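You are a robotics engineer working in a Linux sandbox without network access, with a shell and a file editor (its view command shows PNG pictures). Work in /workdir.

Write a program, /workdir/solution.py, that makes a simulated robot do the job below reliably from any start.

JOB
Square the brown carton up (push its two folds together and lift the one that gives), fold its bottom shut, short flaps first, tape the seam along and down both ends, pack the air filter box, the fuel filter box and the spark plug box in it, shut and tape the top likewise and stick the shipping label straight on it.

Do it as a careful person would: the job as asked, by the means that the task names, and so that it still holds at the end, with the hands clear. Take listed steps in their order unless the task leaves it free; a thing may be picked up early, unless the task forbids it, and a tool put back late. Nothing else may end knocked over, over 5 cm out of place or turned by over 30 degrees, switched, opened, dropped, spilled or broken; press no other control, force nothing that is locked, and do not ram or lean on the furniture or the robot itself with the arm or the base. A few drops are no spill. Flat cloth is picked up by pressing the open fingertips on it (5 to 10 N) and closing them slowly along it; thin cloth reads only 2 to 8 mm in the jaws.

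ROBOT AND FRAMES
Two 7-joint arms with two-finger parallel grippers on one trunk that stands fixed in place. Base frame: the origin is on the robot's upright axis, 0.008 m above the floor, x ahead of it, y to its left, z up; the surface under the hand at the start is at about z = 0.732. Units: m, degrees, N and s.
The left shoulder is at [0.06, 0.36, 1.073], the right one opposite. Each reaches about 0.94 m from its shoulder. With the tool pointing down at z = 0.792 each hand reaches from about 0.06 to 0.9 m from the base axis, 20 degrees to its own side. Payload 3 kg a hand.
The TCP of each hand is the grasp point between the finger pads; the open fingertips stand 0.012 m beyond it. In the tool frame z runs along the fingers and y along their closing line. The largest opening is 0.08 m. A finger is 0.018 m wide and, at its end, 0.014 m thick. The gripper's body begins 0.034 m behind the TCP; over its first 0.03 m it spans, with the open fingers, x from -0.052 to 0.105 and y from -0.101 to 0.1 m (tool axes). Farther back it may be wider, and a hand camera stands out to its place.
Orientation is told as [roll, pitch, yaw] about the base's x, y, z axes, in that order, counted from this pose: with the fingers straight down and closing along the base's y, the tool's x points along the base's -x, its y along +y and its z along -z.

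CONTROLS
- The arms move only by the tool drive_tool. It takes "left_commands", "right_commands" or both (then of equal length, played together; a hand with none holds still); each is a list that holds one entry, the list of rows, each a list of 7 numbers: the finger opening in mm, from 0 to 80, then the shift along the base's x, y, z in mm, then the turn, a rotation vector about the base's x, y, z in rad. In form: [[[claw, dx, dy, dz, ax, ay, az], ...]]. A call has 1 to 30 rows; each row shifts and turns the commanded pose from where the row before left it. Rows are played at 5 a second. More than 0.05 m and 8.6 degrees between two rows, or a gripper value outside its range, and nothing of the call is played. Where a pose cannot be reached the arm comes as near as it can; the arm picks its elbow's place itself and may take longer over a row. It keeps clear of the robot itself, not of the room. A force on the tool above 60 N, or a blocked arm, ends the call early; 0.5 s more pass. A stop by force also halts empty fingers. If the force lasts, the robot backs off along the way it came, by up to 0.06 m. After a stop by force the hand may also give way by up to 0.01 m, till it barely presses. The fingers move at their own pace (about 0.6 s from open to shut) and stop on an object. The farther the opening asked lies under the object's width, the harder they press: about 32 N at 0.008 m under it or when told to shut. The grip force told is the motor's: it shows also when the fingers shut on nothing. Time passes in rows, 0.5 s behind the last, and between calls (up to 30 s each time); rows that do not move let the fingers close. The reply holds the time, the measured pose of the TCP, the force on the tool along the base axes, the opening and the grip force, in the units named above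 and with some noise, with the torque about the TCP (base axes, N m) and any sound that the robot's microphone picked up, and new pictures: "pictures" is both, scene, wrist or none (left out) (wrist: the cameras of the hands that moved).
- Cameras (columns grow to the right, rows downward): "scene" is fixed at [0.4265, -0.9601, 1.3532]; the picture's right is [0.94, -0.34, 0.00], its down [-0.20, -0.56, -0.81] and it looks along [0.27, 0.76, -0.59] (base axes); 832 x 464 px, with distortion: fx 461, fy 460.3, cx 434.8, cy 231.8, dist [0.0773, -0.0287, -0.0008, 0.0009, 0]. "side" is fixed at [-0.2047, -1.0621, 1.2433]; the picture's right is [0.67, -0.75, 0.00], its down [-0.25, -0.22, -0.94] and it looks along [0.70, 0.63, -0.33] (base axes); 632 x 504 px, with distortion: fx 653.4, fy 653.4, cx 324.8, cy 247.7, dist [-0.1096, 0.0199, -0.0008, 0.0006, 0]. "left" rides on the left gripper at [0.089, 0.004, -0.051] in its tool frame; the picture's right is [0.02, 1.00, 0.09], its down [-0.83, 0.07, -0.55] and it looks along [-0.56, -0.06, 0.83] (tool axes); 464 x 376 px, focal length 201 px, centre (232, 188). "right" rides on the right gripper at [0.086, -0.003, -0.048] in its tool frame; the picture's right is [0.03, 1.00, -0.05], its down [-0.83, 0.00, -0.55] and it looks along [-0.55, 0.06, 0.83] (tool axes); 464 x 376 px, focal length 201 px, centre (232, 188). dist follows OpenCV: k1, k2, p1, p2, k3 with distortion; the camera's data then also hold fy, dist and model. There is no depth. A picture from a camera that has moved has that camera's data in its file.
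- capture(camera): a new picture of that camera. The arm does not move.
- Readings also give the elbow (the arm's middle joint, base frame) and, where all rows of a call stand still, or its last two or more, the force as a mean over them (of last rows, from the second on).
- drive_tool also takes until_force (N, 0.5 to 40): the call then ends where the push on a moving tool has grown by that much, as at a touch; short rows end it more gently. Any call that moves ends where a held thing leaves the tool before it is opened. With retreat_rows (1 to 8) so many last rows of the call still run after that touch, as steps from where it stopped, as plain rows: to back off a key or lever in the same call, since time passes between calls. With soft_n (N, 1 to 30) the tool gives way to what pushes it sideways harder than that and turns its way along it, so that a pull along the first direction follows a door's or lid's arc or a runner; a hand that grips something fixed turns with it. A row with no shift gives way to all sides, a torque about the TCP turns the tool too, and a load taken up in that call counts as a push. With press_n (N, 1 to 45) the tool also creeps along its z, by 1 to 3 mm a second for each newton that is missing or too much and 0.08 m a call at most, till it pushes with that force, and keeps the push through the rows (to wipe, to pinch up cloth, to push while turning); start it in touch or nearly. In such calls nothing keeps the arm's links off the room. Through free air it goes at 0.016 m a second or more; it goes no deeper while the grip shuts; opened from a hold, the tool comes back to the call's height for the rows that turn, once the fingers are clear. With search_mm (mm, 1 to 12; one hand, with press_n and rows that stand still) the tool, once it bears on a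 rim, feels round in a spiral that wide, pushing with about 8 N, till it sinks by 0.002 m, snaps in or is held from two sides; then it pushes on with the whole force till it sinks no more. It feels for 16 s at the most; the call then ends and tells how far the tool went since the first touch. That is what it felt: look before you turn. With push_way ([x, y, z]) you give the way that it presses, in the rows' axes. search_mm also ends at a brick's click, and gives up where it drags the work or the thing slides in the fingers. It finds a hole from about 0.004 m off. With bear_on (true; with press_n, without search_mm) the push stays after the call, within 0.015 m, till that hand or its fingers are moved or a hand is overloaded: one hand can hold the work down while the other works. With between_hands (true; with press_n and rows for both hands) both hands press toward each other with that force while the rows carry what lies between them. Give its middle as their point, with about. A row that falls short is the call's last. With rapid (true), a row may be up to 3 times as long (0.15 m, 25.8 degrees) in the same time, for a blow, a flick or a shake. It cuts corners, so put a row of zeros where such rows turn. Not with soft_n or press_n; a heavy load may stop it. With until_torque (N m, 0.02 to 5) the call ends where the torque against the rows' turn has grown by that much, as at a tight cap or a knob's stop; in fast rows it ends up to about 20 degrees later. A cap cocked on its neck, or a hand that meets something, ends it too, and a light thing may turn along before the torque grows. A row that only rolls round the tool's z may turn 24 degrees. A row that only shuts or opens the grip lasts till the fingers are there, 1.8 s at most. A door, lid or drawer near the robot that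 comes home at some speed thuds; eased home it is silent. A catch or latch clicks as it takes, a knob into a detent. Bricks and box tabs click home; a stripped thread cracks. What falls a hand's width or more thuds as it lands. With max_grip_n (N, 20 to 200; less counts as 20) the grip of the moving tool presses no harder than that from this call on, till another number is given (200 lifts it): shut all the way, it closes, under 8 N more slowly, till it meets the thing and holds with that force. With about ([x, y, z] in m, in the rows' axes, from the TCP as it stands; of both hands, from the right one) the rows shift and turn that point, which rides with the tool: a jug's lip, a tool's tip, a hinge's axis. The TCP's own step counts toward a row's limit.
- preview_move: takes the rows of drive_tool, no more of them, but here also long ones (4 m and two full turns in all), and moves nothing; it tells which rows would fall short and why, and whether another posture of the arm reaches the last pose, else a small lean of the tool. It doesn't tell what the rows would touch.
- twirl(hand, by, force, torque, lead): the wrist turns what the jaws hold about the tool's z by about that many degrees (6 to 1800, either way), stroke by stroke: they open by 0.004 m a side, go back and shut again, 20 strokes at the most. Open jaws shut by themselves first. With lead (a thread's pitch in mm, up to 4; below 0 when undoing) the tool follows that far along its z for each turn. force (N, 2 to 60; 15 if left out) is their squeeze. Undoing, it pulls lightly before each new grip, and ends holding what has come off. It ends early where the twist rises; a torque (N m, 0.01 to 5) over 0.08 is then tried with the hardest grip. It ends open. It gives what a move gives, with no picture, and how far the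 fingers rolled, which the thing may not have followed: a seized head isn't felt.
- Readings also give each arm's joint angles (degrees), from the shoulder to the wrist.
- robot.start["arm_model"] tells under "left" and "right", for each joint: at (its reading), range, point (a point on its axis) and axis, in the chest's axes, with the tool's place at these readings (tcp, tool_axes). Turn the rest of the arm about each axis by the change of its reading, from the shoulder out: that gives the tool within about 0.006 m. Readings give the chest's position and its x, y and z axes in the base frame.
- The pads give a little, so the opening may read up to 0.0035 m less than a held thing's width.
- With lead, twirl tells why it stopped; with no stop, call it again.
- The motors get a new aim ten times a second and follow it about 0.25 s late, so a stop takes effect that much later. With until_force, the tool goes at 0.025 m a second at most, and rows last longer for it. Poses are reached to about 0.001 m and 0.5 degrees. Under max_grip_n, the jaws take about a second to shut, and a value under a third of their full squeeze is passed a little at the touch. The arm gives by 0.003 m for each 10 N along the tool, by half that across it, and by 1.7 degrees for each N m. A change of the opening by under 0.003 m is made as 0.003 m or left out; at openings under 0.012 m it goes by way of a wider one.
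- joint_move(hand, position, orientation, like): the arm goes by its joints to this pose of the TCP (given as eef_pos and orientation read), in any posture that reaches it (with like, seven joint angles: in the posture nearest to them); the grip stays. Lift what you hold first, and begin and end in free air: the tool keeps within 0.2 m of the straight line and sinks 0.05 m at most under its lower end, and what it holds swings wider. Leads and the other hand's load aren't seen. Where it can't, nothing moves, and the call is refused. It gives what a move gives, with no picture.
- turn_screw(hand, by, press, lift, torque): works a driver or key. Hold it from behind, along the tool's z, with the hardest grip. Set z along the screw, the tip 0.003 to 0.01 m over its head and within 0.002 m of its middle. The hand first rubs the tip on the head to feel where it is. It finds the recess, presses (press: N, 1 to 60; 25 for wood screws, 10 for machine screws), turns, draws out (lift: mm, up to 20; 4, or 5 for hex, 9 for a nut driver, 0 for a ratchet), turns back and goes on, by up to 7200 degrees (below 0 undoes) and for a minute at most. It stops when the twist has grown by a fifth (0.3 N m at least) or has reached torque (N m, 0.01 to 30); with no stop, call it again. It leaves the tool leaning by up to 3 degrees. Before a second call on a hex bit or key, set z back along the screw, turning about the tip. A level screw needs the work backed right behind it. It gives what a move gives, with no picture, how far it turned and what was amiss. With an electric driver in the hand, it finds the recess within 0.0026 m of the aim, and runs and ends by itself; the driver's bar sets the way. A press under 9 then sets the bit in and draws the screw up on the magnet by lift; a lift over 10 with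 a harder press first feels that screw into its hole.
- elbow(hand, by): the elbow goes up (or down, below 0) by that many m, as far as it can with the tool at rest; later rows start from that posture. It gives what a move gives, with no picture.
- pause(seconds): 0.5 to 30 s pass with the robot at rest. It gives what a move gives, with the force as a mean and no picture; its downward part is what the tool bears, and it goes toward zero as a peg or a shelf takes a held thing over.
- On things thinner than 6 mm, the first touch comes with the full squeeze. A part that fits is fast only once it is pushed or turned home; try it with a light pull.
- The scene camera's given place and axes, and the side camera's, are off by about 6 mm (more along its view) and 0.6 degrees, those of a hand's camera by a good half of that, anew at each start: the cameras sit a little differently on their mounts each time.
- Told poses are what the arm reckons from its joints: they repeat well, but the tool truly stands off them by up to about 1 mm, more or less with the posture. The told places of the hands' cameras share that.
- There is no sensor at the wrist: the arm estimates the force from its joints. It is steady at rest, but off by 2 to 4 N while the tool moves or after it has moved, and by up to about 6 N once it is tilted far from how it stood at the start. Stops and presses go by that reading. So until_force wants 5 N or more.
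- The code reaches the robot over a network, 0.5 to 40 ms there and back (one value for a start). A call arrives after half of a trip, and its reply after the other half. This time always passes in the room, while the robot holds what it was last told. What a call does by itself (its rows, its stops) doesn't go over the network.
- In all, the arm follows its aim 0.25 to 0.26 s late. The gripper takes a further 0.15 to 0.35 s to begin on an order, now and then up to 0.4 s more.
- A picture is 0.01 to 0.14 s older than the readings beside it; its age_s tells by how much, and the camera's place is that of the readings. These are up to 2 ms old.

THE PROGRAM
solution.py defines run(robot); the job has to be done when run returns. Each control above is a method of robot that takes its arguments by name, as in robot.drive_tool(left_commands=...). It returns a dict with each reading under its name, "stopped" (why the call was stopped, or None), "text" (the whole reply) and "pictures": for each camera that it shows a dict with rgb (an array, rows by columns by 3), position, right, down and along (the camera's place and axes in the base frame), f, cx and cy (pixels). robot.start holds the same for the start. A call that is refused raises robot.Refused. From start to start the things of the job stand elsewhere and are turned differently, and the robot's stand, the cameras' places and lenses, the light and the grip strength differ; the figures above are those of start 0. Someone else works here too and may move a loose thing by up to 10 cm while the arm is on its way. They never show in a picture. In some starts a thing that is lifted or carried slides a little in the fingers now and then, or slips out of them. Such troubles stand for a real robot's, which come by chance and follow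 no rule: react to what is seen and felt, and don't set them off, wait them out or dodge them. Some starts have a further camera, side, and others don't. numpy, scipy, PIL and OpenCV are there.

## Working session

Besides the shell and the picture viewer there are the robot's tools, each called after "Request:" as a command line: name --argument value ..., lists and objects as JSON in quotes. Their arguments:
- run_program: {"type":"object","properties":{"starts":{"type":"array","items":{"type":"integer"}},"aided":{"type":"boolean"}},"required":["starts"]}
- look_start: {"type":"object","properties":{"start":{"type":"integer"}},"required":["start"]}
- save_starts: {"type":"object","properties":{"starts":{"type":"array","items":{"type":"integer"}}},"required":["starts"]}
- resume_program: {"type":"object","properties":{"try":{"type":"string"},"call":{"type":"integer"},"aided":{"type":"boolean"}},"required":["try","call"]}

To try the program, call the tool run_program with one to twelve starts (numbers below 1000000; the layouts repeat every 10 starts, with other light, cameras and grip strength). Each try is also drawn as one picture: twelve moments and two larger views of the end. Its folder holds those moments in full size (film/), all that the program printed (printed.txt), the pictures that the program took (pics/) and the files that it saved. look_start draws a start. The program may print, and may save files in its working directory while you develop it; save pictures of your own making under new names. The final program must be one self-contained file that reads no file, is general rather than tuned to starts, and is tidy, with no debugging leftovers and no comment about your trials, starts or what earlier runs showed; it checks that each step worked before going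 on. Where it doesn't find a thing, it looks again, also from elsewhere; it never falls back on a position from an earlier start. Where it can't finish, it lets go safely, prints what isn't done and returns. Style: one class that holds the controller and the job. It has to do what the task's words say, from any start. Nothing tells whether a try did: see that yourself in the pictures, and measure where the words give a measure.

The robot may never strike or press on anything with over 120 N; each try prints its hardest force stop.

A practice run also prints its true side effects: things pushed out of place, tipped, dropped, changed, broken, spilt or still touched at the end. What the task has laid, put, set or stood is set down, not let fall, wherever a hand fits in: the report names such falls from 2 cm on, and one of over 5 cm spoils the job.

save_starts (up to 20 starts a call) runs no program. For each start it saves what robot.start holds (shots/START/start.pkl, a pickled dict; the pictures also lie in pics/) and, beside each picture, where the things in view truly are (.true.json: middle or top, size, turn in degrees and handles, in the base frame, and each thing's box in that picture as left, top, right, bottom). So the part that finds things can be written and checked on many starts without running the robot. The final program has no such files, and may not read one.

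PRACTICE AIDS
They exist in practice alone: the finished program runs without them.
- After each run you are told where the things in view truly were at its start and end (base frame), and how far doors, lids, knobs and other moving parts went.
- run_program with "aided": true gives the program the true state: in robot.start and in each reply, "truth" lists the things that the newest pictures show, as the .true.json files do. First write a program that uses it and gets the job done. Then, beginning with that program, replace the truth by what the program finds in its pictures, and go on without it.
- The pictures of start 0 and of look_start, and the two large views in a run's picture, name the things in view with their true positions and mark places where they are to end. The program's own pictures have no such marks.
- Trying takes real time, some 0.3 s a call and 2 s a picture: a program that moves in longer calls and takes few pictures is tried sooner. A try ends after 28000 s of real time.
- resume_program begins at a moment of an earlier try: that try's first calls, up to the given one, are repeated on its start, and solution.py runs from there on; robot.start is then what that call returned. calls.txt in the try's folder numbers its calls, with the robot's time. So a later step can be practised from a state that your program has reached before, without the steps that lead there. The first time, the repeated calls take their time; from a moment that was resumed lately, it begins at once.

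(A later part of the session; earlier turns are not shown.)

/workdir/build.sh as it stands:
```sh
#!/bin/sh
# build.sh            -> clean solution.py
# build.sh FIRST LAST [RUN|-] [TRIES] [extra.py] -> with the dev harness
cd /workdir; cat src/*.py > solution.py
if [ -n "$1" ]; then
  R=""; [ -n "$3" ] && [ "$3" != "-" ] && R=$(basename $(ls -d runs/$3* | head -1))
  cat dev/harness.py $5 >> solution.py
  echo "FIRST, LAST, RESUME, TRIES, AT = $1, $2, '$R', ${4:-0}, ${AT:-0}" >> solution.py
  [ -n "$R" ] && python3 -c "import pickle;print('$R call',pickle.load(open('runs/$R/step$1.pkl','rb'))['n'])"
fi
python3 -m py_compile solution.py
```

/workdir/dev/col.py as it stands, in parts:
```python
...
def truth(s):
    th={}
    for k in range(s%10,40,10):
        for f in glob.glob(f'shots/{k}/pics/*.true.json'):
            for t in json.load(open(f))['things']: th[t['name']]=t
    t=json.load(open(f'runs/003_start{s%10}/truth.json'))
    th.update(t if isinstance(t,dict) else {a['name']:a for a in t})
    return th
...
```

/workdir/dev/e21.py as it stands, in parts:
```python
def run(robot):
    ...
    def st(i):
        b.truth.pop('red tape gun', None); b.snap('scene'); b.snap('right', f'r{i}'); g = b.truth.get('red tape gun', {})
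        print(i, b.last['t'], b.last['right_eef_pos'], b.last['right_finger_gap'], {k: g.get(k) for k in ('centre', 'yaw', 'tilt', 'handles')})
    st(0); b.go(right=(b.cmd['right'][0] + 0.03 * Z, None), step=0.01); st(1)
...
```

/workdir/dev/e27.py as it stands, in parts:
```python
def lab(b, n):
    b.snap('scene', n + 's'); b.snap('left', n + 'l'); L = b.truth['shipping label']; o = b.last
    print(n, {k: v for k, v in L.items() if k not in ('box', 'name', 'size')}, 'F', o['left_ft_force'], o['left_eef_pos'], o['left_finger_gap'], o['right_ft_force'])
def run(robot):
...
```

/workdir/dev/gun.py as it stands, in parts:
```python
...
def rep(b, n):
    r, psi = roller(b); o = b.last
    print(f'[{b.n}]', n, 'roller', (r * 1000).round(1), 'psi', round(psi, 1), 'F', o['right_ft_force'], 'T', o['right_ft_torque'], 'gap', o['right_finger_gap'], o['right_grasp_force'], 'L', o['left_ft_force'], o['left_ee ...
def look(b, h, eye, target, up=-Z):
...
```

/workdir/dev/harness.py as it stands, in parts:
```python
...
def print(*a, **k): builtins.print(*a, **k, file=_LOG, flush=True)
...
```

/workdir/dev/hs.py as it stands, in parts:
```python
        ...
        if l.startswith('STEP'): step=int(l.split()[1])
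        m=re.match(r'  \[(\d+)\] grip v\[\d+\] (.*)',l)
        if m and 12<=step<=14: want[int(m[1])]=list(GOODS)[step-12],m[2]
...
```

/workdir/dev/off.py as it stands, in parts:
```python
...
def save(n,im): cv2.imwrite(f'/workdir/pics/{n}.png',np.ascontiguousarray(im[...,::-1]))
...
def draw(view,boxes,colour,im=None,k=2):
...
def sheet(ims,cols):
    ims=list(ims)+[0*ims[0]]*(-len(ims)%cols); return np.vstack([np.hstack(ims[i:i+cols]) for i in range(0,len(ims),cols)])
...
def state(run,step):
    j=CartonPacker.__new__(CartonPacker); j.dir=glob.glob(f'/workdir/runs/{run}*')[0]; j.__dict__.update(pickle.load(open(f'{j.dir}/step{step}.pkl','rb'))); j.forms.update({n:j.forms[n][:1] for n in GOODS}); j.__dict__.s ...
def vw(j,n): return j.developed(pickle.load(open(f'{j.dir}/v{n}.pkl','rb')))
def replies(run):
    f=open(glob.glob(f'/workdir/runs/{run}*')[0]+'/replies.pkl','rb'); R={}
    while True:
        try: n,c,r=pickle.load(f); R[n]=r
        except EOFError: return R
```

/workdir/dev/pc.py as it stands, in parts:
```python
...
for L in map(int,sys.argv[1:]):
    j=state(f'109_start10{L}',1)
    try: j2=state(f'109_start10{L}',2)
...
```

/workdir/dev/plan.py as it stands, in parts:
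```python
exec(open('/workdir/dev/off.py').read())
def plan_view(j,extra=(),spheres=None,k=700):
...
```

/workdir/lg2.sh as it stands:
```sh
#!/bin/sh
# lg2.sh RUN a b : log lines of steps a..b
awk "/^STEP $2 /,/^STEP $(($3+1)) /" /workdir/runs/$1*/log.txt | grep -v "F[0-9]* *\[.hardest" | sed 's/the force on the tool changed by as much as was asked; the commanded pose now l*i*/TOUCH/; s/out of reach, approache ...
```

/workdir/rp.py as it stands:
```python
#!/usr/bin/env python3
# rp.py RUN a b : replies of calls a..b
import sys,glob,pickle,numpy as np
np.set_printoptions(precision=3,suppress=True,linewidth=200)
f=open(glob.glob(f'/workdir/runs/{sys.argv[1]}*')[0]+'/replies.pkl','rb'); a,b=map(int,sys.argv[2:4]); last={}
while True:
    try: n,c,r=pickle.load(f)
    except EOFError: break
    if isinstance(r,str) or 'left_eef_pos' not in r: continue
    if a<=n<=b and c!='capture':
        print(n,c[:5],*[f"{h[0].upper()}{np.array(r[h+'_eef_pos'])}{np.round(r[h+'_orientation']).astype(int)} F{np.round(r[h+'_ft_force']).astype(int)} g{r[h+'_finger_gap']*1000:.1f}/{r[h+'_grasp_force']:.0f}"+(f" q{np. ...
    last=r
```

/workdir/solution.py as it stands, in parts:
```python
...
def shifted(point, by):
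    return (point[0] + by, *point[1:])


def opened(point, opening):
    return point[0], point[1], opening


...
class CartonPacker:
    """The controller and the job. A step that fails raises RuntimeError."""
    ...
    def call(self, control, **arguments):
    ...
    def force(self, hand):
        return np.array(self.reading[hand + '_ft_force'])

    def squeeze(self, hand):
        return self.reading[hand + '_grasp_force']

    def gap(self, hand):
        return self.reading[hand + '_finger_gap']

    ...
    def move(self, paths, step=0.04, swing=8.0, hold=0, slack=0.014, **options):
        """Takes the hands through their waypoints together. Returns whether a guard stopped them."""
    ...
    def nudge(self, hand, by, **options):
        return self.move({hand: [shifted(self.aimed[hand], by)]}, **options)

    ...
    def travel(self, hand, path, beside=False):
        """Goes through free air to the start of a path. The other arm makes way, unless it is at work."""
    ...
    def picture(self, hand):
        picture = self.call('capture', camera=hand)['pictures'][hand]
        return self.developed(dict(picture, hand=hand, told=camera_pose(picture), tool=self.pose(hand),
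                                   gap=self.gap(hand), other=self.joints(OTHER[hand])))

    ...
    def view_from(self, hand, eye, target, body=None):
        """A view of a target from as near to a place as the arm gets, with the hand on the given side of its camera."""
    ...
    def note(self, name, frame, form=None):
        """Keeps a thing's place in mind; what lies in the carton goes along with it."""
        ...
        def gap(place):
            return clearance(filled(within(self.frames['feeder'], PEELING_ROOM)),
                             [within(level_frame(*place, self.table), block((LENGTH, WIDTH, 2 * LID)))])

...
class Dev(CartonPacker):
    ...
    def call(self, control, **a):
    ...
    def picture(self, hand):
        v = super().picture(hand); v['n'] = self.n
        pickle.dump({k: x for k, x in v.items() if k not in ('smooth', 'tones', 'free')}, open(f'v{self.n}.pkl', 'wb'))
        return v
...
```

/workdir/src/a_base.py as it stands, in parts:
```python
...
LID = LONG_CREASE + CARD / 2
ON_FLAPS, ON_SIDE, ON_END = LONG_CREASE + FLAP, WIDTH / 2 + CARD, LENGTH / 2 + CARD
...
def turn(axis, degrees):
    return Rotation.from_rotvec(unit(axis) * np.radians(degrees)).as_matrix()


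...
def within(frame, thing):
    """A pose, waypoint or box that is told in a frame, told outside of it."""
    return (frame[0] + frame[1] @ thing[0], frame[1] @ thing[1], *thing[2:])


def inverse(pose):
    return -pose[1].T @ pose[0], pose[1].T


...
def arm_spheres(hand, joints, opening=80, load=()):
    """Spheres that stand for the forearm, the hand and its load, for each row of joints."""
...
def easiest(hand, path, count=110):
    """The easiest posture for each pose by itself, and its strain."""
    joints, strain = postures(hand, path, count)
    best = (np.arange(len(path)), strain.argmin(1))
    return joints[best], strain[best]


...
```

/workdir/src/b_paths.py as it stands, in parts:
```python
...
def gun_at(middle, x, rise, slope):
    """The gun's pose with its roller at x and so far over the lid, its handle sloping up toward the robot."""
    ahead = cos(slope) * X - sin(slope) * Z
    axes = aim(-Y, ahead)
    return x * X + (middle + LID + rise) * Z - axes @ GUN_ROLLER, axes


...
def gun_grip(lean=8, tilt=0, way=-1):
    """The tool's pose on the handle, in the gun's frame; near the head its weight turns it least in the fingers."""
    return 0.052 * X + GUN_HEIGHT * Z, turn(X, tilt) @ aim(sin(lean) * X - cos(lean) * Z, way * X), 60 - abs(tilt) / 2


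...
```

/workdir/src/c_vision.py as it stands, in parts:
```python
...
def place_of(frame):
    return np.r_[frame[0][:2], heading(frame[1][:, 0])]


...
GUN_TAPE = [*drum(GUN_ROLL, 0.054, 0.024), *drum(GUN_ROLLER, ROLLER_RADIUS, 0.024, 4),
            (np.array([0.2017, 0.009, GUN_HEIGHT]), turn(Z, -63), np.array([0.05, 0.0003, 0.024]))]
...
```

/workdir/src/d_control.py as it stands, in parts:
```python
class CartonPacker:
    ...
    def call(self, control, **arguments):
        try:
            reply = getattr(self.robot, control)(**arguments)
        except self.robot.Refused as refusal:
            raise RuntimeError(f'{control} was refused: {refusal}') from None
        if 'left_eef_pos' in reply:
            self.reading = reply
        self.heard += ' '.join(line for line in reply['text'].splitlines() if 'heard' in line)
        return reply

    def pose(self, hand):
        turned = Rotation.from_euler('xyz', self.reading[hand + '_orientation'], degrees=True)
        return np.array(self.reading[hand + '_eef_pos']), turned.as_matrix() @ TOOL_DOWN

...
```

```bash
cd /workdir && cat > dev/gg.py <<'EOF'
exec(open('/workdir/dev/off.py').read())
import re
def cases(pattern):
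    for f in sorted(glob.glob(f'/workdir/runs/{pattern}/log.txt')):
        run=f.split('/')[-2]; step=None
        for l in open(f):
            if l.startswith('STEP'): step=int(l.split()[1])
            m=re.match(r'  \[(\d+)\] grip v',l)
            if m: yield run,step,int(m[1]),l.strip()
RR={}
def setup(run,step,n):
    j=state(run,step)
    if run not in RR: RR.clear(); RR[run]=replies(run)
    R=RR[run]; j.reading=next(R[k] for k in range(n,0,-1) if k in R and not isinstance(R[k],str) and 'left_eef_pos' in R[k])
    j.held={'right':('gun',gun_grip())}; j.stances['gun']=0
    return j,vw(j,n)
EOF
cat > /tmp/a.py <<'EOF'
exec(open('/workdir/dev/gg.py').read())
ims=[]
for run,step,n,val in (('111_start109',17,502,(0.02,0,0.4)),('111_start107',17,585,(0,0,-11))):
    j,v=setup(run,step,n)
    for values in ((0,0,0),val):
        g=gun_grip(); g=(g[0]+[values[0],0,values[1]],turn(Y,values[2])@g[1])
        ims.append(draw(v,[within(within(j.pose('right'),inverse(g)),p) for p in GUN_TAPE],'tape')[100:600,150:800])
save('o',sheet(ims,2))
EOF
python3 /tmp/a.py; sed -n 38,56p src/c_vision.py;  sed -n 110,315p src/c_vision.py
```

```text
def block(size, x=0.0, y=0.0, base=0.0):
    return np.array([x, y, base + size[2] / 2]), np.eye(3), np.array(size) / 2


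def drum(middle, radius, half, count=8):
    size = np.array([radius, radius * np.tan(np.pi / 2 / count), half])
    return [(middle, turn(Z, 180 * i / count), size) for i in range(count)]


GUN_HANDLE = block((0.126, 0.0215, 0.028), 0.005, base=GUN_HEIGHT - 0.014)
GUN_RED_PARTS = [GUN_HANDLE, *drum(GUN_ROLL + 0.0232 * Z, 0.0377, 0.0002)]
GUN_TAPE = [*drum(GUN_ROLL, 0.054, 0.024), *drum(GUN_ROLLER, ROLLER_RADIUS, 0.024, 4),
            (np.array([0.2017, 0.009, GUN_HEIGHT]), turn(Z, -63), np.array([0.05, 0.0003, 0.024]))]
GUN_PLATE = [block((0.102, 0.06, 0.003), 0.108, 0.011), (np.array([0.187, -0.004, 0.002]), turn(Z, -27), np.array([0.05, 0.015, 0.002]))]
GUN_BODY = [GUN_HANDLE, block((0.09, 0.05, 0.058), 0.205, -0.02),
            *[(GUN_ROLL, turn(Z, a), np.array([0.056, 0.023, GUN_HEIGHT])) for a in range(0, 180, 45)]]
LABEL_SHEET, HANGING_LABEL = block(LABEL + 0.0002 * Z), block((0.08, LABEL[1], 0.1), -0.017, base=-0.1)
GRID = np.stack(np.meshgrid(np.arange(0.3, 1.3, CELL), np.arange(-1.2, 0.7, CELL), [0.0], indexing='ij'), -1)[:, :, 0]
CORNERS = np.array(list(itertools.product((-1.0, 1.0), repeat=3)))
EDGES = [(a, b) for a, b in itertools.combinations(CORNERS, 2) if (a != b).sum() == 1]


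def camera_pose(picture):
    return np.array(picture['position']), aim(picture['along'], np.array(picture['right']))


def project(view, points):
    local = (points - view['camera'][0]) @ view['camera'][1]
    pixels = local[..., :2] / np.maximum(local[..., 2:], 0.005) * view['f'] + [view['cx'] - 0.5, view['cy'] - 0.5]
    return np.clip(pixels, -9000, 9000)


def sample(image, pixels, outside=0):
    flat = pixels.astype(np.float32).reshape(len(pixels), -1, 2)
    values = cv2.remap(image, flat, None, cv2.INTER_LINEAR, borderValue=outside)
    return values.reshape(pixels.shape[:-1] + image.shape[2:])


def corners(box):
    return box[0] + CORNERS * box[2] @ box[1].T


def rays_meet(eye, rays, boxes, reach=np.inf):
    met = np.zeros(rays.shape[:-1], bool)
    for middle, axes, half in boxes:
        origin, way = (eye - middle) @ axes, rays @ axes + 1e-12
        a, b = (-half - origin) / way, (half - origin) / way
        met |= np.maximum(np.minimum(a, b).max(-1), 0) < np.minimum(np.maximum(a, b).min(-1), reach)
    return met


def covered(view, pixels, boxes):
    """Which pixels the boxes cover."""
    rays = np.column_stack([(pixels - [view['cx'] - 0.5, view['cy'] - 0.5]) / view['f'], np.ones(len(pixels))])
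    return rays_meet(view['camera'][0], rays @ view['camera'][1].T, boxes)


def in_sight(view, points):
    """Which points have none of the view's screens between them and the camera."""
    return ~rays_meet(view['camera'][0], points - view['camera'][0], view.get('screens', ()), 0.98)


def tones(rgb):
    red, green, blue = np.log(cv2.GaussianBlur(rgb.astype(np.float32), (0, 0), 0.8) + 6).transpose(2, 0, 1)
    return np.dstack([red - blue, green - (red + blue) / 2, (red + green + blue) / 3])


def above(value, limit, width):
    return np.clip(0.5 + (value - limit) / width, 0, 1)


def likeness(view, colour):
    """How much each pixel looks like a colour, from 0 to 1."""
    warm, green, light = view['tones'].transpose(2, 0, 1)
    tests = {
        'table': lambda: above(-0.1, warm, 0.14) * above(light, -0.6, 0.2),
        'any': lambda: above(warm, -0.1, 0.14),
        'card': lambda: above(warm, 0.38, 0.2) * above(green, -0.22, 0.1),
        'tape': lambda: above(warm, 0.83, 0.2),
        'red': lambda: above(warm, 0.45, 0.3) * above(-0.22, green, 0.15),
        'white': lambda: above(light, 0.1, 0.3) * above(0.4, np.abs(warm - 0.1), 0.15),
        'pale': lambda: above(warm, -0.08, 0.14) * above(0.45, warm, 0.15) * above(light, -0.4, 0.3),
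        'dark': lambda: above(-0.3, light, 0.3) * above(0.45, np.abs(warm + 0.1), 0.15),
        'spark plug box': lambda: above(warm, 0.5, 0.3) * above(green - 0.12 * warm, 0.105, 0.12) * above(light, -1.15, 0.4),
        'air filter box': lambda: above(0.3, warm, 0.2) * above(green, 0.26, 0.15),
        'fuel filter box': lambda: above(-0.6, warm + 0.7 * green, 0.25),
    }
    return tests[colour]().astype(np.float32)


def unhidden(view, other_arm):
    """The mask of the pixels that neither the camera's own hand nor the other arm hides."""
    mask = np.ones(view['rgb'].shape[:2], np.uint8)
    half = view['gap'] / 2
    parts = [corners(block((0.056, 0.21, 0.02), base=-0.055))]
    for side in (-1, 1):
        tip = corners(block((0.019, 0.015, 0.022), y=side * (half + 0.007), base=-0.01))
        parts.append(np.vstack([tip, corners(block((0.024, 0.022, 0.016), y=side * (half + 0.017), base=-0.04))]))
    for part in parts:
        pixels = project(view, view['tool'][0] + part @ view['tool'][1].T)
        cv2.fillConvexPoly(mask, cv2.convexHull(pixels.astype(np.int32)), 0)
    for sphere in other_arm:
        offset = sphere[:3] - view['camera'][0]
        depth = offset @ view['camera'][1][:, 2]
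        if depth > 0.45 * np.linalg.norm(offset):
            radius = 1.15 * view['f'] * sphere[3] * np.linalg.norm(offset) / depth ** 2
            cv2.circle(mask, project(view, sphere[:3]).astype(int).tolist(), int(radius), 0, -1)
    return cv2.erode(mask, np.ones((15, 15), np.uint8)).astype(np.float32)


def footprints(views, colour, levels):
    """A map from -1 to 1 of where the colour shows at all the given levels; 0 where nothing is seen."""
    total, count = 0, 0
    for view in views:
        like = cv2.morphologyEx(likeness(view, colour), cv2.MORPH_CLOSE, np.ones((5, 5), np.uint8))
        pixels = [project(view, GRID + level * Z) for level in levels]
        seen = np.min([sample(view['free'], p) for p in pixels], axis=0)
        seen[seen > 0] *= in_sight(view, GRID[seen > 0] + levels[0] * Z)
        total = total + seen * (2 * np.min([sample(like, p) for p in pixels], axis=0) - 1)
        count = count + seen
    return (total / np.maximum(count, 1)).astype(np.float32)


def stencil(boxes, yaw, grow=0.0):
    """The boxes' footprint, turned and grown, as a map round their frame's origin."""
    reach = int(max(np.linalg.norm(corners(box)[:, :2], axis=1).max() for box in boxes) / CELL) + 9
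    cells = np.stack(np.meshgrid(*[np.arange(-reach, reach + 1) * CELL] * 2, [0], indexing='ij'), -1)[:, :, 0]
    cells = cells @ turn(Z, yaw)
    inside = [(np.abs((cells - middle * LEVEL) @ axes) <= half + grow)[..., :2].all(-1) for middle, axes, half in boxes]
    return np.any(inside, axis=0).astype(np.float32)


def mean_under(chart, weights):
    return cv2.filter2D(chart, -1, weights / weights.sum(), borderType=cv2.BORDER_CONSTANT)


def stands_out(chart, boxes, yaw):
    """For each place on a map, how well the boxes' footprint fits there, up to 1."""
    inside = stencil(boxes, yaw)
    return (mean_under(chart, inside) - mean_under(chart, stencil(boxes, yaw, 0.016) - inside)) / 2


def best_place(score, yaws):
    """The x, y and yaw where a map that depends on the yaw is highest, and its value there."""
    charts = np.array([score(yaw) for yaw in yaws])
    k, i, j = np.unravel_index(charts.argmax(), charts.shape)
    return [*GRID[i, j, :2], yaws[k]], charts[k, i, j]


def outline_points(boxes, owner, local):
    middles, axes, halves = (np.array(part)[owner] for part in zip(*boxes))
    return middles + np.einsum('nij,nj->ni', axes, local * halves)


def outline_matches(view, boxes, colour, reach):
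    """Points on the boxes' outline with the picture's nearest fitting edge, and how many points are in view."""
    owner, local, ahead = [], [], []
    for (i, box), (a, b) in itertools.product(enumerate(boxes), EDGES):
        count = int(np.linalg.norm((b - a) * box[2]) / 0.006)
        for share in (np.arange(count) + 0.5) / max(count, 1):
            owner.append(i)
            local.append(a + (b - a) * share)
            ahead.append(a + (b - a) * (share + 0.001))
    owner, local = np.array(owner * 2), np.array(local * 2)
    pixels = project(view, outline_points(boxes, owner, local))
    normal = unit(project(view, outline_points(boxes, owner, np.array(ahead * 2))) - pixels + 1e-9)[:, ::-1] * [1, -1]
    normal[len(normal) // 2:] *= -1
    keep = np.minimum(sample(view['free'], pixels - 3 * normal), sample(view['free'], pixels + 3 * normal)) > 0.99
    keep &= in_sight(view, outline_points(boxes, owner, local))
    for offset, wanted in ((0.05, False), (3, False), (-2, True)):
        keep[keep] = covered(view, (pixels + offset * normal)[keep], boxes) == wanted
    owner, local, pixels, normal = owner[keep], local[keep], pixels[keep], normal[keep]
    if not keep.any():
        return owner, local, pixels, normal, 0
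    steps = np.arange(-reach - 3, reach + 3.1, 0.5)
    lines = pixels[:, None] + steps[:, None] * normal[:, None]
    aside = normal[:, None, ::-1] * [1, -1]
    profile = np.mean([sample(view['smooth'], lines + k * aside) for k in (-1, 0, 1)], axis=0)
    slope = np.linalg.norm(ndimage.gaussian_filter1d(profile, 1.2, axis=1, order=1), axis=-1)
    like = sample(likeness(view, colour), lines)
    drop = np.roll(like, 5, axis=1) - np.roll(like, -5, axis=1)
    peak = (slope >= np.roll(slope, 1, axis=1)) & (slope > np.roll(slope, -1, axis=1)) & (np.abs(steps) <= reach)
    merit = peak * (drop > 0.3) * (sample(view['free'], lines) > 0.99) * drop * slope / (1 + (steps / reach) ** 2)
    rows = np.flatnonzero(merit.max(1) > 0)
    best = merit[rows].argmax(1)
    before, at, after = (slope[rows, best + k] for k in (-1, 0, 1))
    found = steps[best] + 0.25 * (before - after) / (before - 2 * at + after - 1e-9)
    return owner[rows], local[rows], pixels[rows] + found[:, None] * normal[rows], normal[rows], len(pixels)


def corrected(told, error):
    return within(told, (error[:3], Rotation.from_rotvec(error[3:]).as_matrix()))


def fit_outline(views, shape, colour, guess, spread, reaches=(12, 7, 4, 3), camera=None):
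    """Fits shape(values), a list of boxes, to the views; camera(view, values) may move their cameras too.

    Returns the values and the share of the outline that was found.
    """
    guess, spread = np.array(guess, float), np.array(spread, float)

    def seen(scaled):
        values = guess + scaled * spread
        return shape(values), [dict(view, camera=camera(view, values)) if camera else view for view in views]

    def misses(scaled):
        boxes, moved = seen(scaled)
        return np.concatenate([((project(view, outline_points(boxes, owner, local)) - pixels) * normal).sum(1)
                               for view, (owner, local, pixels, normal, _) in zip(moved, matches)])

    scaled = np.zeros(len(guess))
    for reach in reaches:
        boxes, moved = seen(scaled)
        matches = [outline_matches(view, boxes, colour, reach) for view in moved]
        miss = misses(scaled)
        slopes = np.array([(misses(scaled + 0.001 * e) - miss) / 0.001 for e in np.eye(len(guess))]).T
        change = 0 * scaled
        for softness in np.geomspace(reach, reach / 4, 6):
            weighted = slopes.T / (1 + ((miss + slopes @ change) / softness) ** 2) ** 2 / 4
            change = -np.linalg.solve(weighted @ slopes + np.eye(len(guess)), weighted @ miss + scaled)
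        scaled = scaled + change
    share = (np.abs(misses(scaled)) < 2).sum() / max(sum(match[-1] for match in matches), 15)
    return guess + scaled * spread, share
```

View /workdir/pics/o.png

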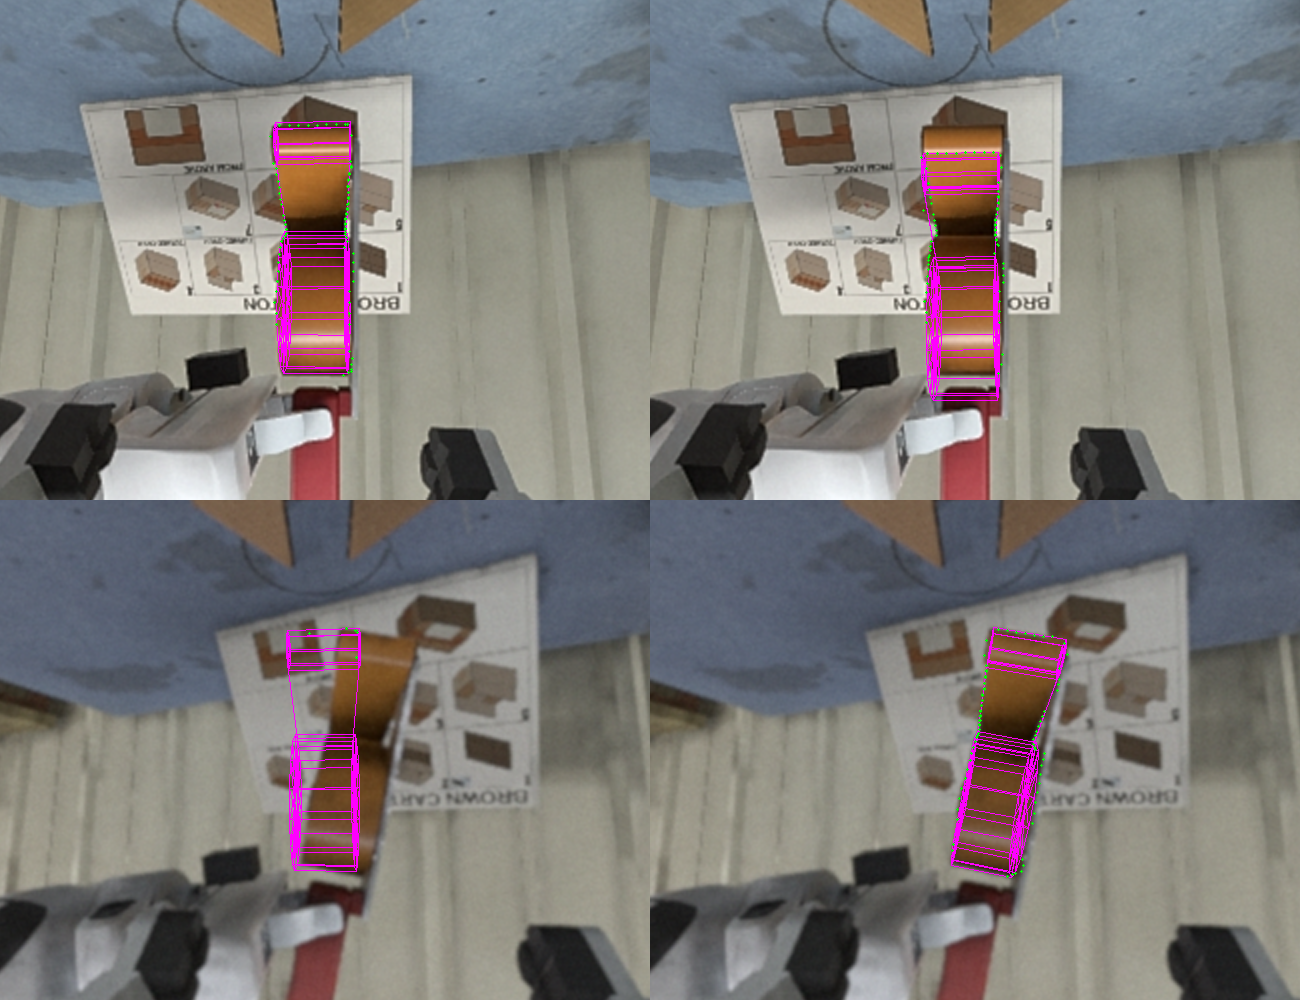

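```bash
cd /workdir && cat > /tmp/a.py <<'EOF'
exec(open('/workdir/dev/gg.py').read())
stages=[(0.15,0.075,96),(0.147,-0.044,96),(0.115,-0.044,96),(0.1,0.012,96),*np.linspace((0.017,0.008,96),(-0.053,0.005,40),5),(-0.131,0,40),(-0.118,-0.044,40),(-0.125,-0.044,54),(-0.159,-0.045,60)]
for L in range(10):
    try: j=state(f'111_start10{L}',9)
    except Exception: j=state(f'109_start10{L}',9)
    out=[]
    for lean in (0,8,13,19):
        o=[]
        for middle in (ON_FLAPS,LID):
            P=[within(j.work_place,within(gun_at(middle,*s),gun_grip(lean))) for s in stages]
            q,s=easiest('right',P); S=arm_spheres('right',q,22)
            o.append(f'{s.max():.2f}@{s.argmax()}')
        out.append(f'{lean}: '+' '.join(o)+f' low {(S[...,2]-S[...,3]).min()-j.table:.3f}')
    print(L,place_of(j.work_place),*out,sep=' | ')
for run in ('111_start107','111_start109','111_start105'):
    R=replies(run)
    for n,r in R.items():
        if not isinstance(r,str) and 'right_eef_pos' in r and 0.0215<r['right_finger_gap']<0.0225 and 0.785<r['right_eef_pos'][2]<0.8 and abs(r['right_orientation'][1]+8)<1.5: print(run,n,r['right_orientation'],r['right_ft_force'],r['right_ft_torque'],r['right_grasp_force']); break
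EOF
python3 /tmp/a.py; ./rp.py 111_start107 1008 1013 | cut -c1-220;  ./rp.py 111_start107 1075 1080 | cut -c1-220; ./rp.py 111_start107 652 655 | cut -c1-220; W=150 ./lg2.sh 111_start107 17 17 | grep -v "carton v" | tail -22
```

```text
0 | [ 0.628 -0.162 -2.5  ] | 0: 0.50@9 0.35@9 low 0.117 | 8: 0.58@9 0.50@9 low 0.123 | 13: 0.51@10 0.62@9 low 0.126 | 19: 0.43@12 0.63@9 low 0.121
1 | [ 0.65  -0.125 -7.5  ] | 0: 0.25@9 0.20@9 low 0.117 | 8: 0.31@9 0.30@9 low 0.123 | 13: 0.28@9 0.33@9 low 0.126 | 19: 0.26@10 0.32@9 low 0.130
2 | [  0.68   -0.037 -12.5  ] | 0: 0.05@1 0.03@0 low 0.117 | 8: 0.11@0 0.07@1 low 0.123 | 13: 0.19@0 0.06@2 low 0.126 | 19: 0.95@0 0.17@9 low 0.130
3 | [  0.672  -0.075 -12.5  ] | 0: 0.06@0 0.07@9 low 0.117 | 8: 0.07@1 0.06@9 low 0.123 | 13: 0.04@1 0.06@9 low 0.126 | 19: 0.11@0 0.09@9 low 0.130
4 | [ 0.657 -0.012 -7.5  ] | 0: 0.08@0 0.03@3 low 0.117 | 8: 0.13@0 0.06@1 low 0.123 | 13: 0.32@0 0.04@2 low 0.126 | 19: inf@0 0.11@0 low 0.130
5 | [  0.672  -0.012 -15.   ] | 0: 0.05@12 0.04@0 low 0.117 | 8: 0.06@10 0.09@9 low 0.123 | 13: 0.18@10 0.26@9 low 0.126 | 19: 0.43@10 0.63@9 low 0.130
6 | [  0.65  -0.1  -10.  ] | 0: 0.18@9 0.18@9 low 0.117 | 8: 0.20@9 0.22@9 low 0.123 | 13: 0.18@9 0.23@9 low 0.126 | 19: 0.15@10 0.21@9 low 0.130
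7 | [ 0.657 -0.013 -7.5  ] | 0: 0.05@1 0.03@0 low 0.117 | 8: 0.13@0 0.07@1 low 0.123 | 13: 0.22@0 0.06@2 low 0.126 | 19: 1.07@0 0.10@0 low 0.130
8 | [  0.642  -0.087 -17.5  ] | 0: 0.12@9 0.13@9 low 0.117 | 8: 0.10@9 0.17@9 low 0.123 | 13: 0.18@10 0.31@9 low 0.126 | 19: 0.42@10 0.66@9 low 0.130
9 | [ 0.657 -0.087 -7.5  ] | 0: 0.13@9 0.14@9 low 0.117 | 8: 0.16@9 0.16@9 low 0.123 | 13: 0.16@9 0.18@9 low 0.126 | 19: 0.13@0 0.18@9 low 0.130
111_start107 100 [-24.1, -7.1, 80.6] [-1.8, 0.2, -3.3] [0.05, 0.01, -0.15] 21.3
111_start109 277 [0.1, -7.8, 21.9] [0.4, -0.5, -4.0] [-0.12, 0.19, -0.05] 57.1
111_start105 269 [-0.1, -8.1, -28.0] [0.1, 0.4, -2.6] [-0.15, 0.12, 0.22] 27.1
1008 drive L[ 0.739 -0.202  1.02 ][ 13 -28 -65] F[0 1 1] g79.9/0 R[ 0.847 -0.459  0.767][ 0 -8 48] F[0 0 0] g59.9/0 
1009 drive R[ 0.847 -0.459  0.767][ 0 -8 48] F[-1  0  0] g21.9/20 
1010 drive R[ 0.846 -0.459  0.792][ 0 -8 48] F[ 0  0 -5] g21.9/21 
1011 joint L[0.45 0.42 1.04][0 0 0] F[0 2 1] g79.9/0 
1012 drive R[ 0.857 -0.323  0.891][28 -3 -7] F[-1  0  0] g0.0/15 stopped in row 8 (right hand): the held thing left
1013 drive L[0.45 0.42 1.1 ][0 0 0] F[0 1 1] g79.9/0 
1075 drive L[0.45 0.42 1.04][0 0 0] F[0 1 0] g79.9/0 R[ 0.825 -0.475  0.797][  0  -8 -65] F[2 1 0] g59.7/0 
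1076 drive R[ 0.825 -0.475  0.767][  0  -8 -65] F[0 0 0] g59.7/0 
1077 drive R[ 0.825 -0.474  0.767][  0  -8 -65] F[0 0 0] g21.9/22 
1078 drive R[ 0.825 -0.474  0.792][  0  -8 -65] F[ 0  2 -4] g21.9/21 
1079 drive R[ 0.833 -0.417  0.838][  5   3 -74] F[1 1 0] g0.0/15 stopped in row 4 (right hand): the held thing left
1080 drive L[0.45 0.42 1.1 ][0 0 0] F[0 2 1] g79.9/0 
652 drive L[0.63  0.007 1.122][  2 -46 -12] F[-1  1  1] g79.9/0 R[ 0.856 -0.049  1.094][ -36   80 -137] F[-2 -2 -3] g21.9/21 
653 drive R[ 0.848 -0.087  1.119][ -37   80 -137] F[-1 -1 -5] g21.9/21 
654 drive R[ 0.844 -0.483  0.798][  0 -18  47] F[-1  1  0] g0.0/15 stopped in row 24 (right hand): the held thing lef
655 joint L[ 0.721 -0.213  1.022][ 15 -30 -66] F[0 1 0] g79.9/0 
 [985] grip v[985] [0.81, 0.81, 0.12] [0.7 0. 0.5] -10.9
fetch_gun: the gun has slid in the fingers
 [992] gun v[992] [0.95] [ 0.812 -0.497 47.57 ] [] true at [-0.3 -0.8 27.9] yaw 0.4
 [996] gun v[994, 996] [0.95] [ 0.812 -0.498 47.551] [] true at [-0.1 -0.7 27.9] yaw 0.4
 [998] gun v[998] [0.96] [ 0.811 -0.497 47.554] [] true at [-0.5 -1.2 27.9] yaw 0.4
 [1006] gun v[1006] [0.96] [ 0.812 -0.497 47.674] [] true at [-0.9 -1.1 27.9] yaw 0.3
 [1012] drive_tool F2 stopped in row 8 (right hand): the held thing left the tool; the commanded pose is now the measured one []
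fetch_gun: it slipped out of the fingers
 [1020] gun v[1017, 1020] [0.38, 0.98, 0.18, 0.34, 0.26] [ 0.818 -0.234 -33.744] [] true at [ 0.2 -0.3 27.9] yaw 0.7
 [1023] gun v[1023] [0.96] [ 0.819 -0.234 -33.461] [] true at [-0.3 -0.8 27.9] yaw 0.5
 [1031] gun v[1031] [0.99] [ 0.819 -0.234 -33.439] [] true at [-0.5 -0.8 27.9] yaw 0.4
 [1040] gun v[1040] [0.92] [ 0.805 -0.431 -63.846] [] true at [-0.2 -0.6 27.9] yaw -0.2
 [1042] gun v[1042] [0.95] [ 0.805 -0.431 -63.887] [] true at [-0.5 -0.4 27.9] yaw -0.1
 [1050] gun v[1050] [0.96] [ 0.804 -0.431 -63.934] [] true at [-0.1 -0.3 27.9] yaw -0.1
fetch_gun: it slipped out of the fingers
 [1063] gun v[1061, 1063] [0.95] [ 0.802 -0.427 -64.545] [] true at [ 0.7 0.9 27.9] yaw 0.5
 [1066] gun v[1066] [0.94] [ 0.803 -0.428 -64.518] [] true at [-0.9 0.3 27.9] yaw 0.5
 [1074] gun v[1074] [0.95] [ 0.803 -0.428 -64.574] [] true at [-0.9 -0.1 27.9] yaw 0.6
 [1079] drive_tool F2 stopped in row 4 (right hand): the held thing left the tool; the commanded pose is now the measured one []
fetch_gun: it slipped out of the fingers
tape_seam: it slipped out of the fingers
RuntimeError: it slipped out of the fingers
```

```bash
cd /workdir && cat dev/live.py dev/x2.py; ./rp.py 111_start107 311 318 | cut -c1-200; python3 - <<'EOF'
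exec(open('/workdir/dev/off.py').read())
R=replies('111_start107')
for n in (311,323,585): print(n,[t for t in R[n]['truth'] if 'gun' in t['name']])
EOF
```

```text
def patch(self):
    self.reading = self.robot.start; self.aimed = {h: (*self.pose(h), 80) for h in HANDS}; self.n = LIVE; self.held = {}
Dev.patch = patch
def practise(self):
    for roll, pitch, h in ((84, 0, 0.1), (-86, -22, 0.1), (80, 60, 0.22), (-100, 20, 0.16)):
        print('=== let fall', roll, pitch, self.n)
        try:
            self.take('gun', lambda: self.best_grip('gun', lambda hand, grip, r: np.inf if r else 0))
            P = [opened(within((np.array([0.7, -0.6, self.table + h]) - 0.08 * turn(Z, yaw) @ X, turn(Z, yaw) @ turn(Y, pitch) @ turn(X, roll)), self.held['right'][1]), 0) for yaw in range(-180, 180, 15)]
            self.travel('right', [P[easiest('right', P)[1].argmin()]])
            self.lose_load(); self.grip('right', 80); self.nudge('right', -0.06 * self.aimed['right'][1][:, 2])
        except RuntimeError as e: print(e)
        self.attempt(self.clear_away, 'gun', tries=2)
Dev.steps = lambda self: [('p', self.practise)] * 10
Dev.practise = practise
312 drive R[ 0.84  -0.49   0.797][ 0 -8 47] F[0 0 1] g59.9/0 
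313 drive R[ 0.84  -0.49   0.767][ 0 -8 47] F[ 1  0 -1] g59.9/0 
314 drive R[ 0.84  -0.489  0.767][ 0 -8 47] F[1 0 0] g21.9/21 
315 drive R[ 0.84  -0.49   0.791][ 0 -8 47] F[ 0  1 -4] g21.9/21 
316 joint L[0.45 0.42 1.04][0 0 0] F[1 0 0] g79.9/0 
317 drive R[ 0.857 -0.034  1.168][ -37   80 -131] F[ 0 -2 -5] g21.9/21 
318 joint L[0.606 0.107 1.065][  2 -22 -63] F[-1  1  0] g79.9/0 R[ 0.856 -0.034  1.169][ -36   80 -131] F[ 0 -1 -4] g21.9/21 
311 [{'name': 'red tape gun', 'centre': [0.855, -0.449, 0.766], 'size': [0.307, 0.125, 0.058], 'yaw': 47.0, 'tilt': 0, 'foot_top_z': [0.737, 0.795], 'handles': [[0.804, -0.529, 0.766]]}]
323 [{'name': 'red tape gun', 'centre': [0.87, -0.026, 1.128], 'size': [0.307, 0.125, 0.058], 'yaw': 113.0, 'tilt': 101, 'foot_top_z': [0.967, 1.29], 'handles': [[0.861, -0.042, 1.222]]}]
585 [{'name': 'red tape gun', 'centre': [0.87, -0.043, 1.053], 'size': [0.307, 0.125, 0.058], 'yaw': 107.0, 'tilt': 101, 'foot_top_z': [0.891, 1.215], 'handles': [[0.859, -0.059, 1.146]]}]
```

```bash
cd /workdir && cat > dev/x4.py <<'EOF'
def gun_truth(self, tag):
    self.stale = True; v = self.picture('left'); t = self.truth.get('red tape gun')
    if not t: self.call('capture', camera='scene'); t = self.truth.get('red tape gun')
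    G = within(self.pose('right'), inverse(gun_grip()))
    if t:
        h, c = [(np.array(p) - G[0]) @ G[1] * 1000 for p in (t['handles'][0], t['centre'])]
        print(f'[{v["n"]}]', tag, 'handle', h.round(0), 'centre', c.round(0), 'swing %.1f' % np.degrees(np.arctan2((c - h)[2], (c - h)[0])), 'tilt', t['tilt'], 'F', self.force('right'), self.reading['right_ft_torque'], f"g{self.gap('right') * 1000:.1f}/{self.squeeze('right')}")
Dev.gun_truth = gun_truth
def practise(self):
    self.aimed['right'] = opened(self.aimed['right'], 0); self.held['right'] = 'gun', gun_grip()
    G = within(self.pose('right'), inverse(gun_grip())); self.note('gun', shifted(G, -0.024 * Z))
    t = G[0] + G[1] @ [0.05, 0, 0.14]
    self.travel = lambda hand, path, beside=True: CartonPacker.travel(self, hand, path, True)
    self.view_from('left', t + G[1] @ [0, 0.25, 0.06], t, Z); self.gun_truth('start')
    for i in range(3):
        self.nudge('right', 0.03 * Z, step=0.01); self.gun_truth('up')
    self.call('pause', seconds=20); self.gun_truth('paused')
    for i in range(3):
        self.move({'right': [shifted(self.aimed['right'], 0.05 * Z), self.aimed['right']]}, step=0.025); self.gun_truth('bob')
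    for i in range(2):
        self.move({'right': [shifted(self.aimed['right'], 0.08 * Z), self.aimed['right']]}, step=0.04); self.gun_truth('bob fast')
    self.call('pause', seconds=20); self.gun_truth('paused')
    del self.travel
Dev.steps = lambda self: [('p', self.practise)] * 10
Dev.practise = practise
EOF
./build.sh 9 9 111_start107 1 "dev/live.py dev/x4.py"; echo "LIVE = 315" >> solution.py
```

```text
111_start107 call 296
```

Request:
resume_program --try "111_start107" --call 315 --aided true

```text
start 107: the program ran to its end; ended at 678 s after 10 calls; force stops 0; side effects: none; picture: runs/112_start107/film.png
truly, at the start (base frame, m): brown carton middle [0.726, -0.034, 0.739], turned -82.0 degrees; air filter box middle [0.591, 0.195, 0.759], turned 64.0 degrees; brown carton inside top [0.682, -0.04, 0.816], turned -82.0 degrees; fuel filter box middle [0.64, 0.332, 0.759], turned 108.0 degrees; spark plug box middle [0.894, 0.14, 0.752], turned 132.0 degrees; shipping label middle [0.85, 0.282, 0.812], turned -80.0 degrees; brown carton back bottom flap middle [0.659, -0.195, 0.748], turned to 0.0 degrees (shut 90.0, open 0.0); brown carton front bottom flap middle [0.638, -0.047, 0.739], turned to 0.0 degrees (shut 90.0, open 0.0); brown carton right bottom flap middle [0.668, -0.229, 0.742], turned to -0.0 degrees (shut 90.0, open 0.0); brown carton back wall middle [0.747, -0.182, 0.748], turned to 178.0 degrees (shut 90.0, open 0.0); brown carton left bottom flap middle [0.637, -0.011, 0.746], turned to 0.0 degrees (shut 90.0, open 0.0); brown carton right wall middle [0.752, -0.217, 0.742], turned to 2.0 degrees (shut 90.0, open 0.0); brown carton left wall middle [0.721, 0.001, 0.746], turned to 2.0 degrees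 (shut 90.0, open 0.0); brown carton back top flap middle [0.835, -0.17, 0.748], turned to 0.0 degrees (shut 90.0, open 0.0); brown carton right top flap middle [0.836, -0.205, 0.742], turned to -0.0 degrees (shut 90.0, open 0.0); brown carton front top flap middle [0.814, -0.021, 0.739], turned to 0.0 degrees (shut 90.0, open 0.0)
truly, at the end (base frame, m): brown carton middle [0.647, -0.09, 0.864], turned -5.0 degrees; air filter box middle [0.564, 0.336, 0.759], turned 65.0 degrees; brown carton inside top [0.654, -0.013, 0.908], turned -5.0 degrees; fuel filter box middle [0.708, 0.359, 0.759], turned 108.0 degrees; spark plug box middle [0.779, 0.409, 0.752], turned 122.0 degrees; shipping label middle [0.85, 0.282, 0.812], turned -80.0 degrees; red tape gun middle [0.856, -0.448, 0.766], turned 47.0 degrees; brown carton front bottom flap middle [0.65, -0.059, 0.937], turned to 53.3 degrees (shut 90.0, open 0.0); brown carton right bottom flap middle [0.731, -0.019, 0.909], turned to 92.2 degrees (shut 90.0, open 0.0); brown carton left bottom flap middle [0.584, -0.008, 0.91], turned to 90.4 degrees (shut 90.0, open 0.0); brown carton back bottom flap middle [0.664, 0.032, 0.937], turned to 53.3 degrees (shut 90.0, open 0.0); brown carton right wall middle [0.768, -0.024, 0.864], turned to 87.7 degrees (shut 90.0, open 0.0); brown carton left wall middle [0.546, -0.003, 0.864], turned to 87.7 degrees (shut 90.0, open 0.0); brown carton front top flap middle [0.647, -0.09, 0.775], turned to 0.0 degrees (shut 90.0, open 0.0); brown carton back wall middle [0.667, 0.062, 0.864], turned to 92.3 degrees (shut 90.0, open 0.0)
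truly, parts that move: brown carton back bottom flap turns from 90 (shut) to 0 (open) degrees: 0 at the start, -86.9 to 90.4 on the way, 53.3 at the end; brown carton front bottom flap turns from 90 (shut) to 0 (open) degrees: 0 at the start, -87.3 to 90.3 on the way, 53.3 at the end; brown carton right bottom flap turns from 90 (shut) to 0 (open) degrees: -0 at the start, -0 to 151.6 on the way, 92.2 at the end; brown carton back wall turns from 90 (shut) to 0 (open) degrees: 178 at the start, 45 to 178 on the way, 92.3 at the end; brown carton left bottom flap turns from 90 (shut) to 0 (open) degrees: 0 at the start, 0 to 148.8 on the way, 90.4 at the end; brown carton right wall turns from 90 (shut) to 0 (open) degrees: 2 at the start, 2 to 135 on the way, 87.7 at the end; brown carton left wall turns from 90 (shut) to 0 (open) degrees: 2 at the start, 2 to 135 on the way, 87.7 at the end; brown carton back top flap turns from 90 (shut) to 0 (open) degrees: 0 at the start, 0 to 0.8 on the way, 0.6 at the end
```

```bash
cd /workdir && cat runs/112*/log.txt | cut -c1-200
```

```text
STEP 9 p (call 315, t 664, cpu 1)
   [318] drive_tool F3  ['left hand out of reach, approached as far as the arm can: row 3 (row 3: the arm would meet the other arm; short by 0.008 m and 0.0 degrees)']
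practise: the left hand fell short of its aim
  [325] gun v[325] [0.99] [ 0.805 -0.527 46.843] [] true at [-0.9 -0.8 27.9] yaw 0.2
RuntimeError: the left hand fell short of its aim
```

```bash
cd /workdir && sed -i "s/self.view_from('left', t + G\[1\] @ \[0, 0.25, 0.06\], t, Z); //; s/v = self.picture('left'); t = self.truth/p = self.call('capture', camera='scene')['pictures']['scene']; cv2.imwrite(f's{self.n}.png', p['rgb'][..., ::-1]); v = {'n': self.n}; t = self.truth/" dev/x4.py && ./build.sh 9 9 111_start107 1 "dev/live.py dev/x4.py"; echo "LIVE = 315" >> solution.py
```

```text
111_start107 call 296
```

Request:
resume_program --try "111_start107" --call 315 --aided true

```text
start 107: the program ran to its end; ended at 716 s after 21 calls; force stops 0; side effects: tape gun is still touched; picture: runs/113_start107/film.png
truly, at the start (base frame, m): brown carton middle [0.726, -0.034, 0.739], turned -82.0 degrees; air filter box middle [0.591, 0.195, 0.759], turned 64.0 degrees; brown carton inside top [0.682, -0.04, 0.816], turned -82.0 degrees; fuel filter box middle [0.64, 0.332, 0.759], turned 108.0 degrees; spark plug box middle [0.894, 0.14, 0.752], turned 132.0 degrees; shipping label middle [0.85, 0.282, 0.812], turned -80.0 degrees; brown carton back bottom flap middle [0.659, -0.195, 0.748], turned to 0.0 degrees (shut 90.0, open 0.0); brown carton front bottom flap middle [0.638, -0.047, 0.739], turned to 0.0 degrees (shut 90.0, open 0.0); brown carton right bottom flap middle [0.668, -0.229, 0.742], turned to -0.0 degrees (shut 90.0, open 0.0); brown carton back wall middle [0.747, -0.182, 0.748], turned to 178.0 degrees (shut 90.0, open 0.0); brown carton left bottom flap middle [0.637, -0.011, 0.746], turned to 0.0 degrees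 (shut 90.0, open 0.0); brown carton right wall middle [0.752, -0.217, 0.742], turned to 2.0 degrees (shut 90.0, open 0.0); brown carton left wall middle [0.721, 0.001, 0.746], turned to 2.0 degrees (shut 90.0, open 0.0); brown carton back top flap middle [0.835, -0.17, 0.748], turned to 0.0 degrees (shut 90.0, open 0.0); brown carton right top flap middle [0.836, -0.205, 0.742], turned to -0.0 degrees (shut 90.0, open 0.0); brown carton front top flap middle [0.814, -0.021, 0.739], turned to 0.0 degrees (shut 90.0, open 0.0)
truly, at the end (base frame, m): brown carton middle [0.647, -0.09, 0.864], turned -5.0 degrees; air filter box middle [0.564, 0.336, 0.759], turned 65.0 degrees; fuel filter box middle [0.708, 0.359, 0.759], turned 108.0 degrees; shipping label middle [0.85, 0.282, 0.812], turned -80.0 degrees; red tape gun middle [0.854, -0.449, 0.873], turned 47.0 degrees; brown carton front bottom flap middle [0.65, -0.059, 0.937], turned to 53.3 degrees (shut 90.0, open 0.0); brown carton right bottom flap middle [0.731, -0.019, 0.909], turned to 92.2 degrees (shut 90.0, open 0.0); brown carton right wall middle [0.768, -0.024, 0.864], turned to 87.7 degrees (shut 90.0, open 0.0); brown carton back bottom flap middle [0.664, 0.032, 0.937], turned to 53.3 degrees (shut 90.0, open 0.0); brown carton left bottom flap middle [0.584, -0.008, 0.91], turned to 90.4 degrees (shut 90.0, open 0.0); brown carton front top flap middle [0.647, -0.09, 0.775], turned to 0.0 degrees (shut 90.0, open 0.0); brown carton right top flap middle [0.768, -0.024, 0.779], turned to 0.0 degrees (shut 90.0, open 0.0); brown carton left wall middle [0.546, -0.003, 0.864], turned to 87.7 degrees (shut 90.0, open 0.0); brown carton back wall middle [0.667, 0.062, 0.864], turned to 92.3 degrees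 (shut 90.0, open 0.0); brown carton left top flap middle [0.546, -0.003, 0.779], turned to -0.0 degrees (shut 90.0, open 0.0); brown carton back top flap middle [0.667, 0.062, 0.775], turned to 0.6 degrees (shut 90.0, open 0.0)
truly, parts that move: brown carton back bottom flap turns from 90 (shut) to 0 (open) degrees: 0 at the start, 0 to 53.3 on the way, 53.3 at the end; brown carton front bottom flap turns from 90 (shut) to 0 (open) degrees: 0 at the start, 0 to 53.3 on the way, 53.3 at the end; brown carton right bottom flap turns from 90 (shut) to 0 (open) degrees: -0 at the start, -0 to 92.2 on the way, 92.2 at the end; brown carton back wall turns from 90 (shut) to 0 (open) degrees: 178 at the start, 92.3 to 178 on the way, 92.3 at the end; brown carton left bottom flap turns from 90 (shut) to 0 (open) degrees: 0 at the start, 0 to 90.4 on the way, 90.4 at the end; brown carton right wall turns from 90 (shut) to 0 (open) degrees: 2 at the start, 2 to 87.7 on the way, 87.7 at the end; brown carton left wall turns from 90 (shut) to 0 (open) degrees: 2 at the start, 2 to 87.7 on the way, 87.7 at the end; brown carton back top flap turns from 90 (shut) to 0 (open) degrees: 0 at the start, 0 to 0.6 on the way, 0.6 at the end
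```

```bash
cd /workdir && cat runs/113*/log.txt | cut -c1-200
```

```text
STEP 9 p (call 315, t 664, cpu 0)
[316] start handle [-1.  0. 35.] centre [92. 17. 24.] swing -7.0 tilt 7 F [ 0.   0.6 -3.9] [-0.28, 0.25, -0.06] g21.9/20.6
[318] up handle [-1. -0. 35.] centre [92. 18. 22.] swing -7.6 tilt 8 F [ 0.1  0.2 -4.5] [-0.27, 0.25, 0.05] g21.9/20.7
[320] up handle [-1. -0. 35.] centre [92. 18. 22.] swing -8.2 tilt 8 F [-0.6  0.2 -5.2] [-0.28, 0.19, -0.04] g21.9/21.0
[322] up handle [-1. -0. 36.] centre [92. 18. 22.] swing -8.2 tilt 9 F [-0.7  1.  -3.9] [-0.34, 0.21, 0.03] g21.9/20.9
[324] paused handle [-1. -0. 38.] centre [91. 17. 20.] swing -10.7 tilt 11 F [-0.8  1.3 -4.1] [-0.37, 0.19, 0.05] g21.9/21.2
[326] bob handle [-0.  0. 38.] centre [91. 17. 20.] swing -10.7 tilt 10 F [-0.9  0.1 -3.6] [-0.32, 0.13, 0.01] g21.9/21.0
[328] bob handle [-1. -0. 38.] centre [91. 17. 20.] swing -10.7 tilt 11 F [ 0.7 -0.4 -4.2] [-0.21, 0.3, 0.05] g21.9/20.8
[330] bob handle [-1. -0. 38.] centre [91. 17. 21.] swing -10.7 tilt 11 F [-0.4  1.1 -4.2] [-0.39, 0.12, -0.02] g21.9/20.8
[332] bob fast handle [-1.  0. 38.] centre [91. 17. 21.] swing -10.7 tilt 11 F [-1.2 -0.4 -4.2] [-0.2, 0.07, 0.01] g21.9/21.5
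[334] bob fast handle [-1.  0. 37.] centre [91. 17. 20.] swing -10.7 tilt 11 F [-1.3  0.7 -3.7] [-0.28, 0.21, -0.1] g21.9/20.5
[336] paused handle [-0.  0. 38.] centre [91. 17. 20.] swing -11.2 tilt 11 F [-1.3  0.8 -3. ] [-0.26, 0.2, -0.04] g21.9/21.4
END (call 336, t 716, cpu 1)
```

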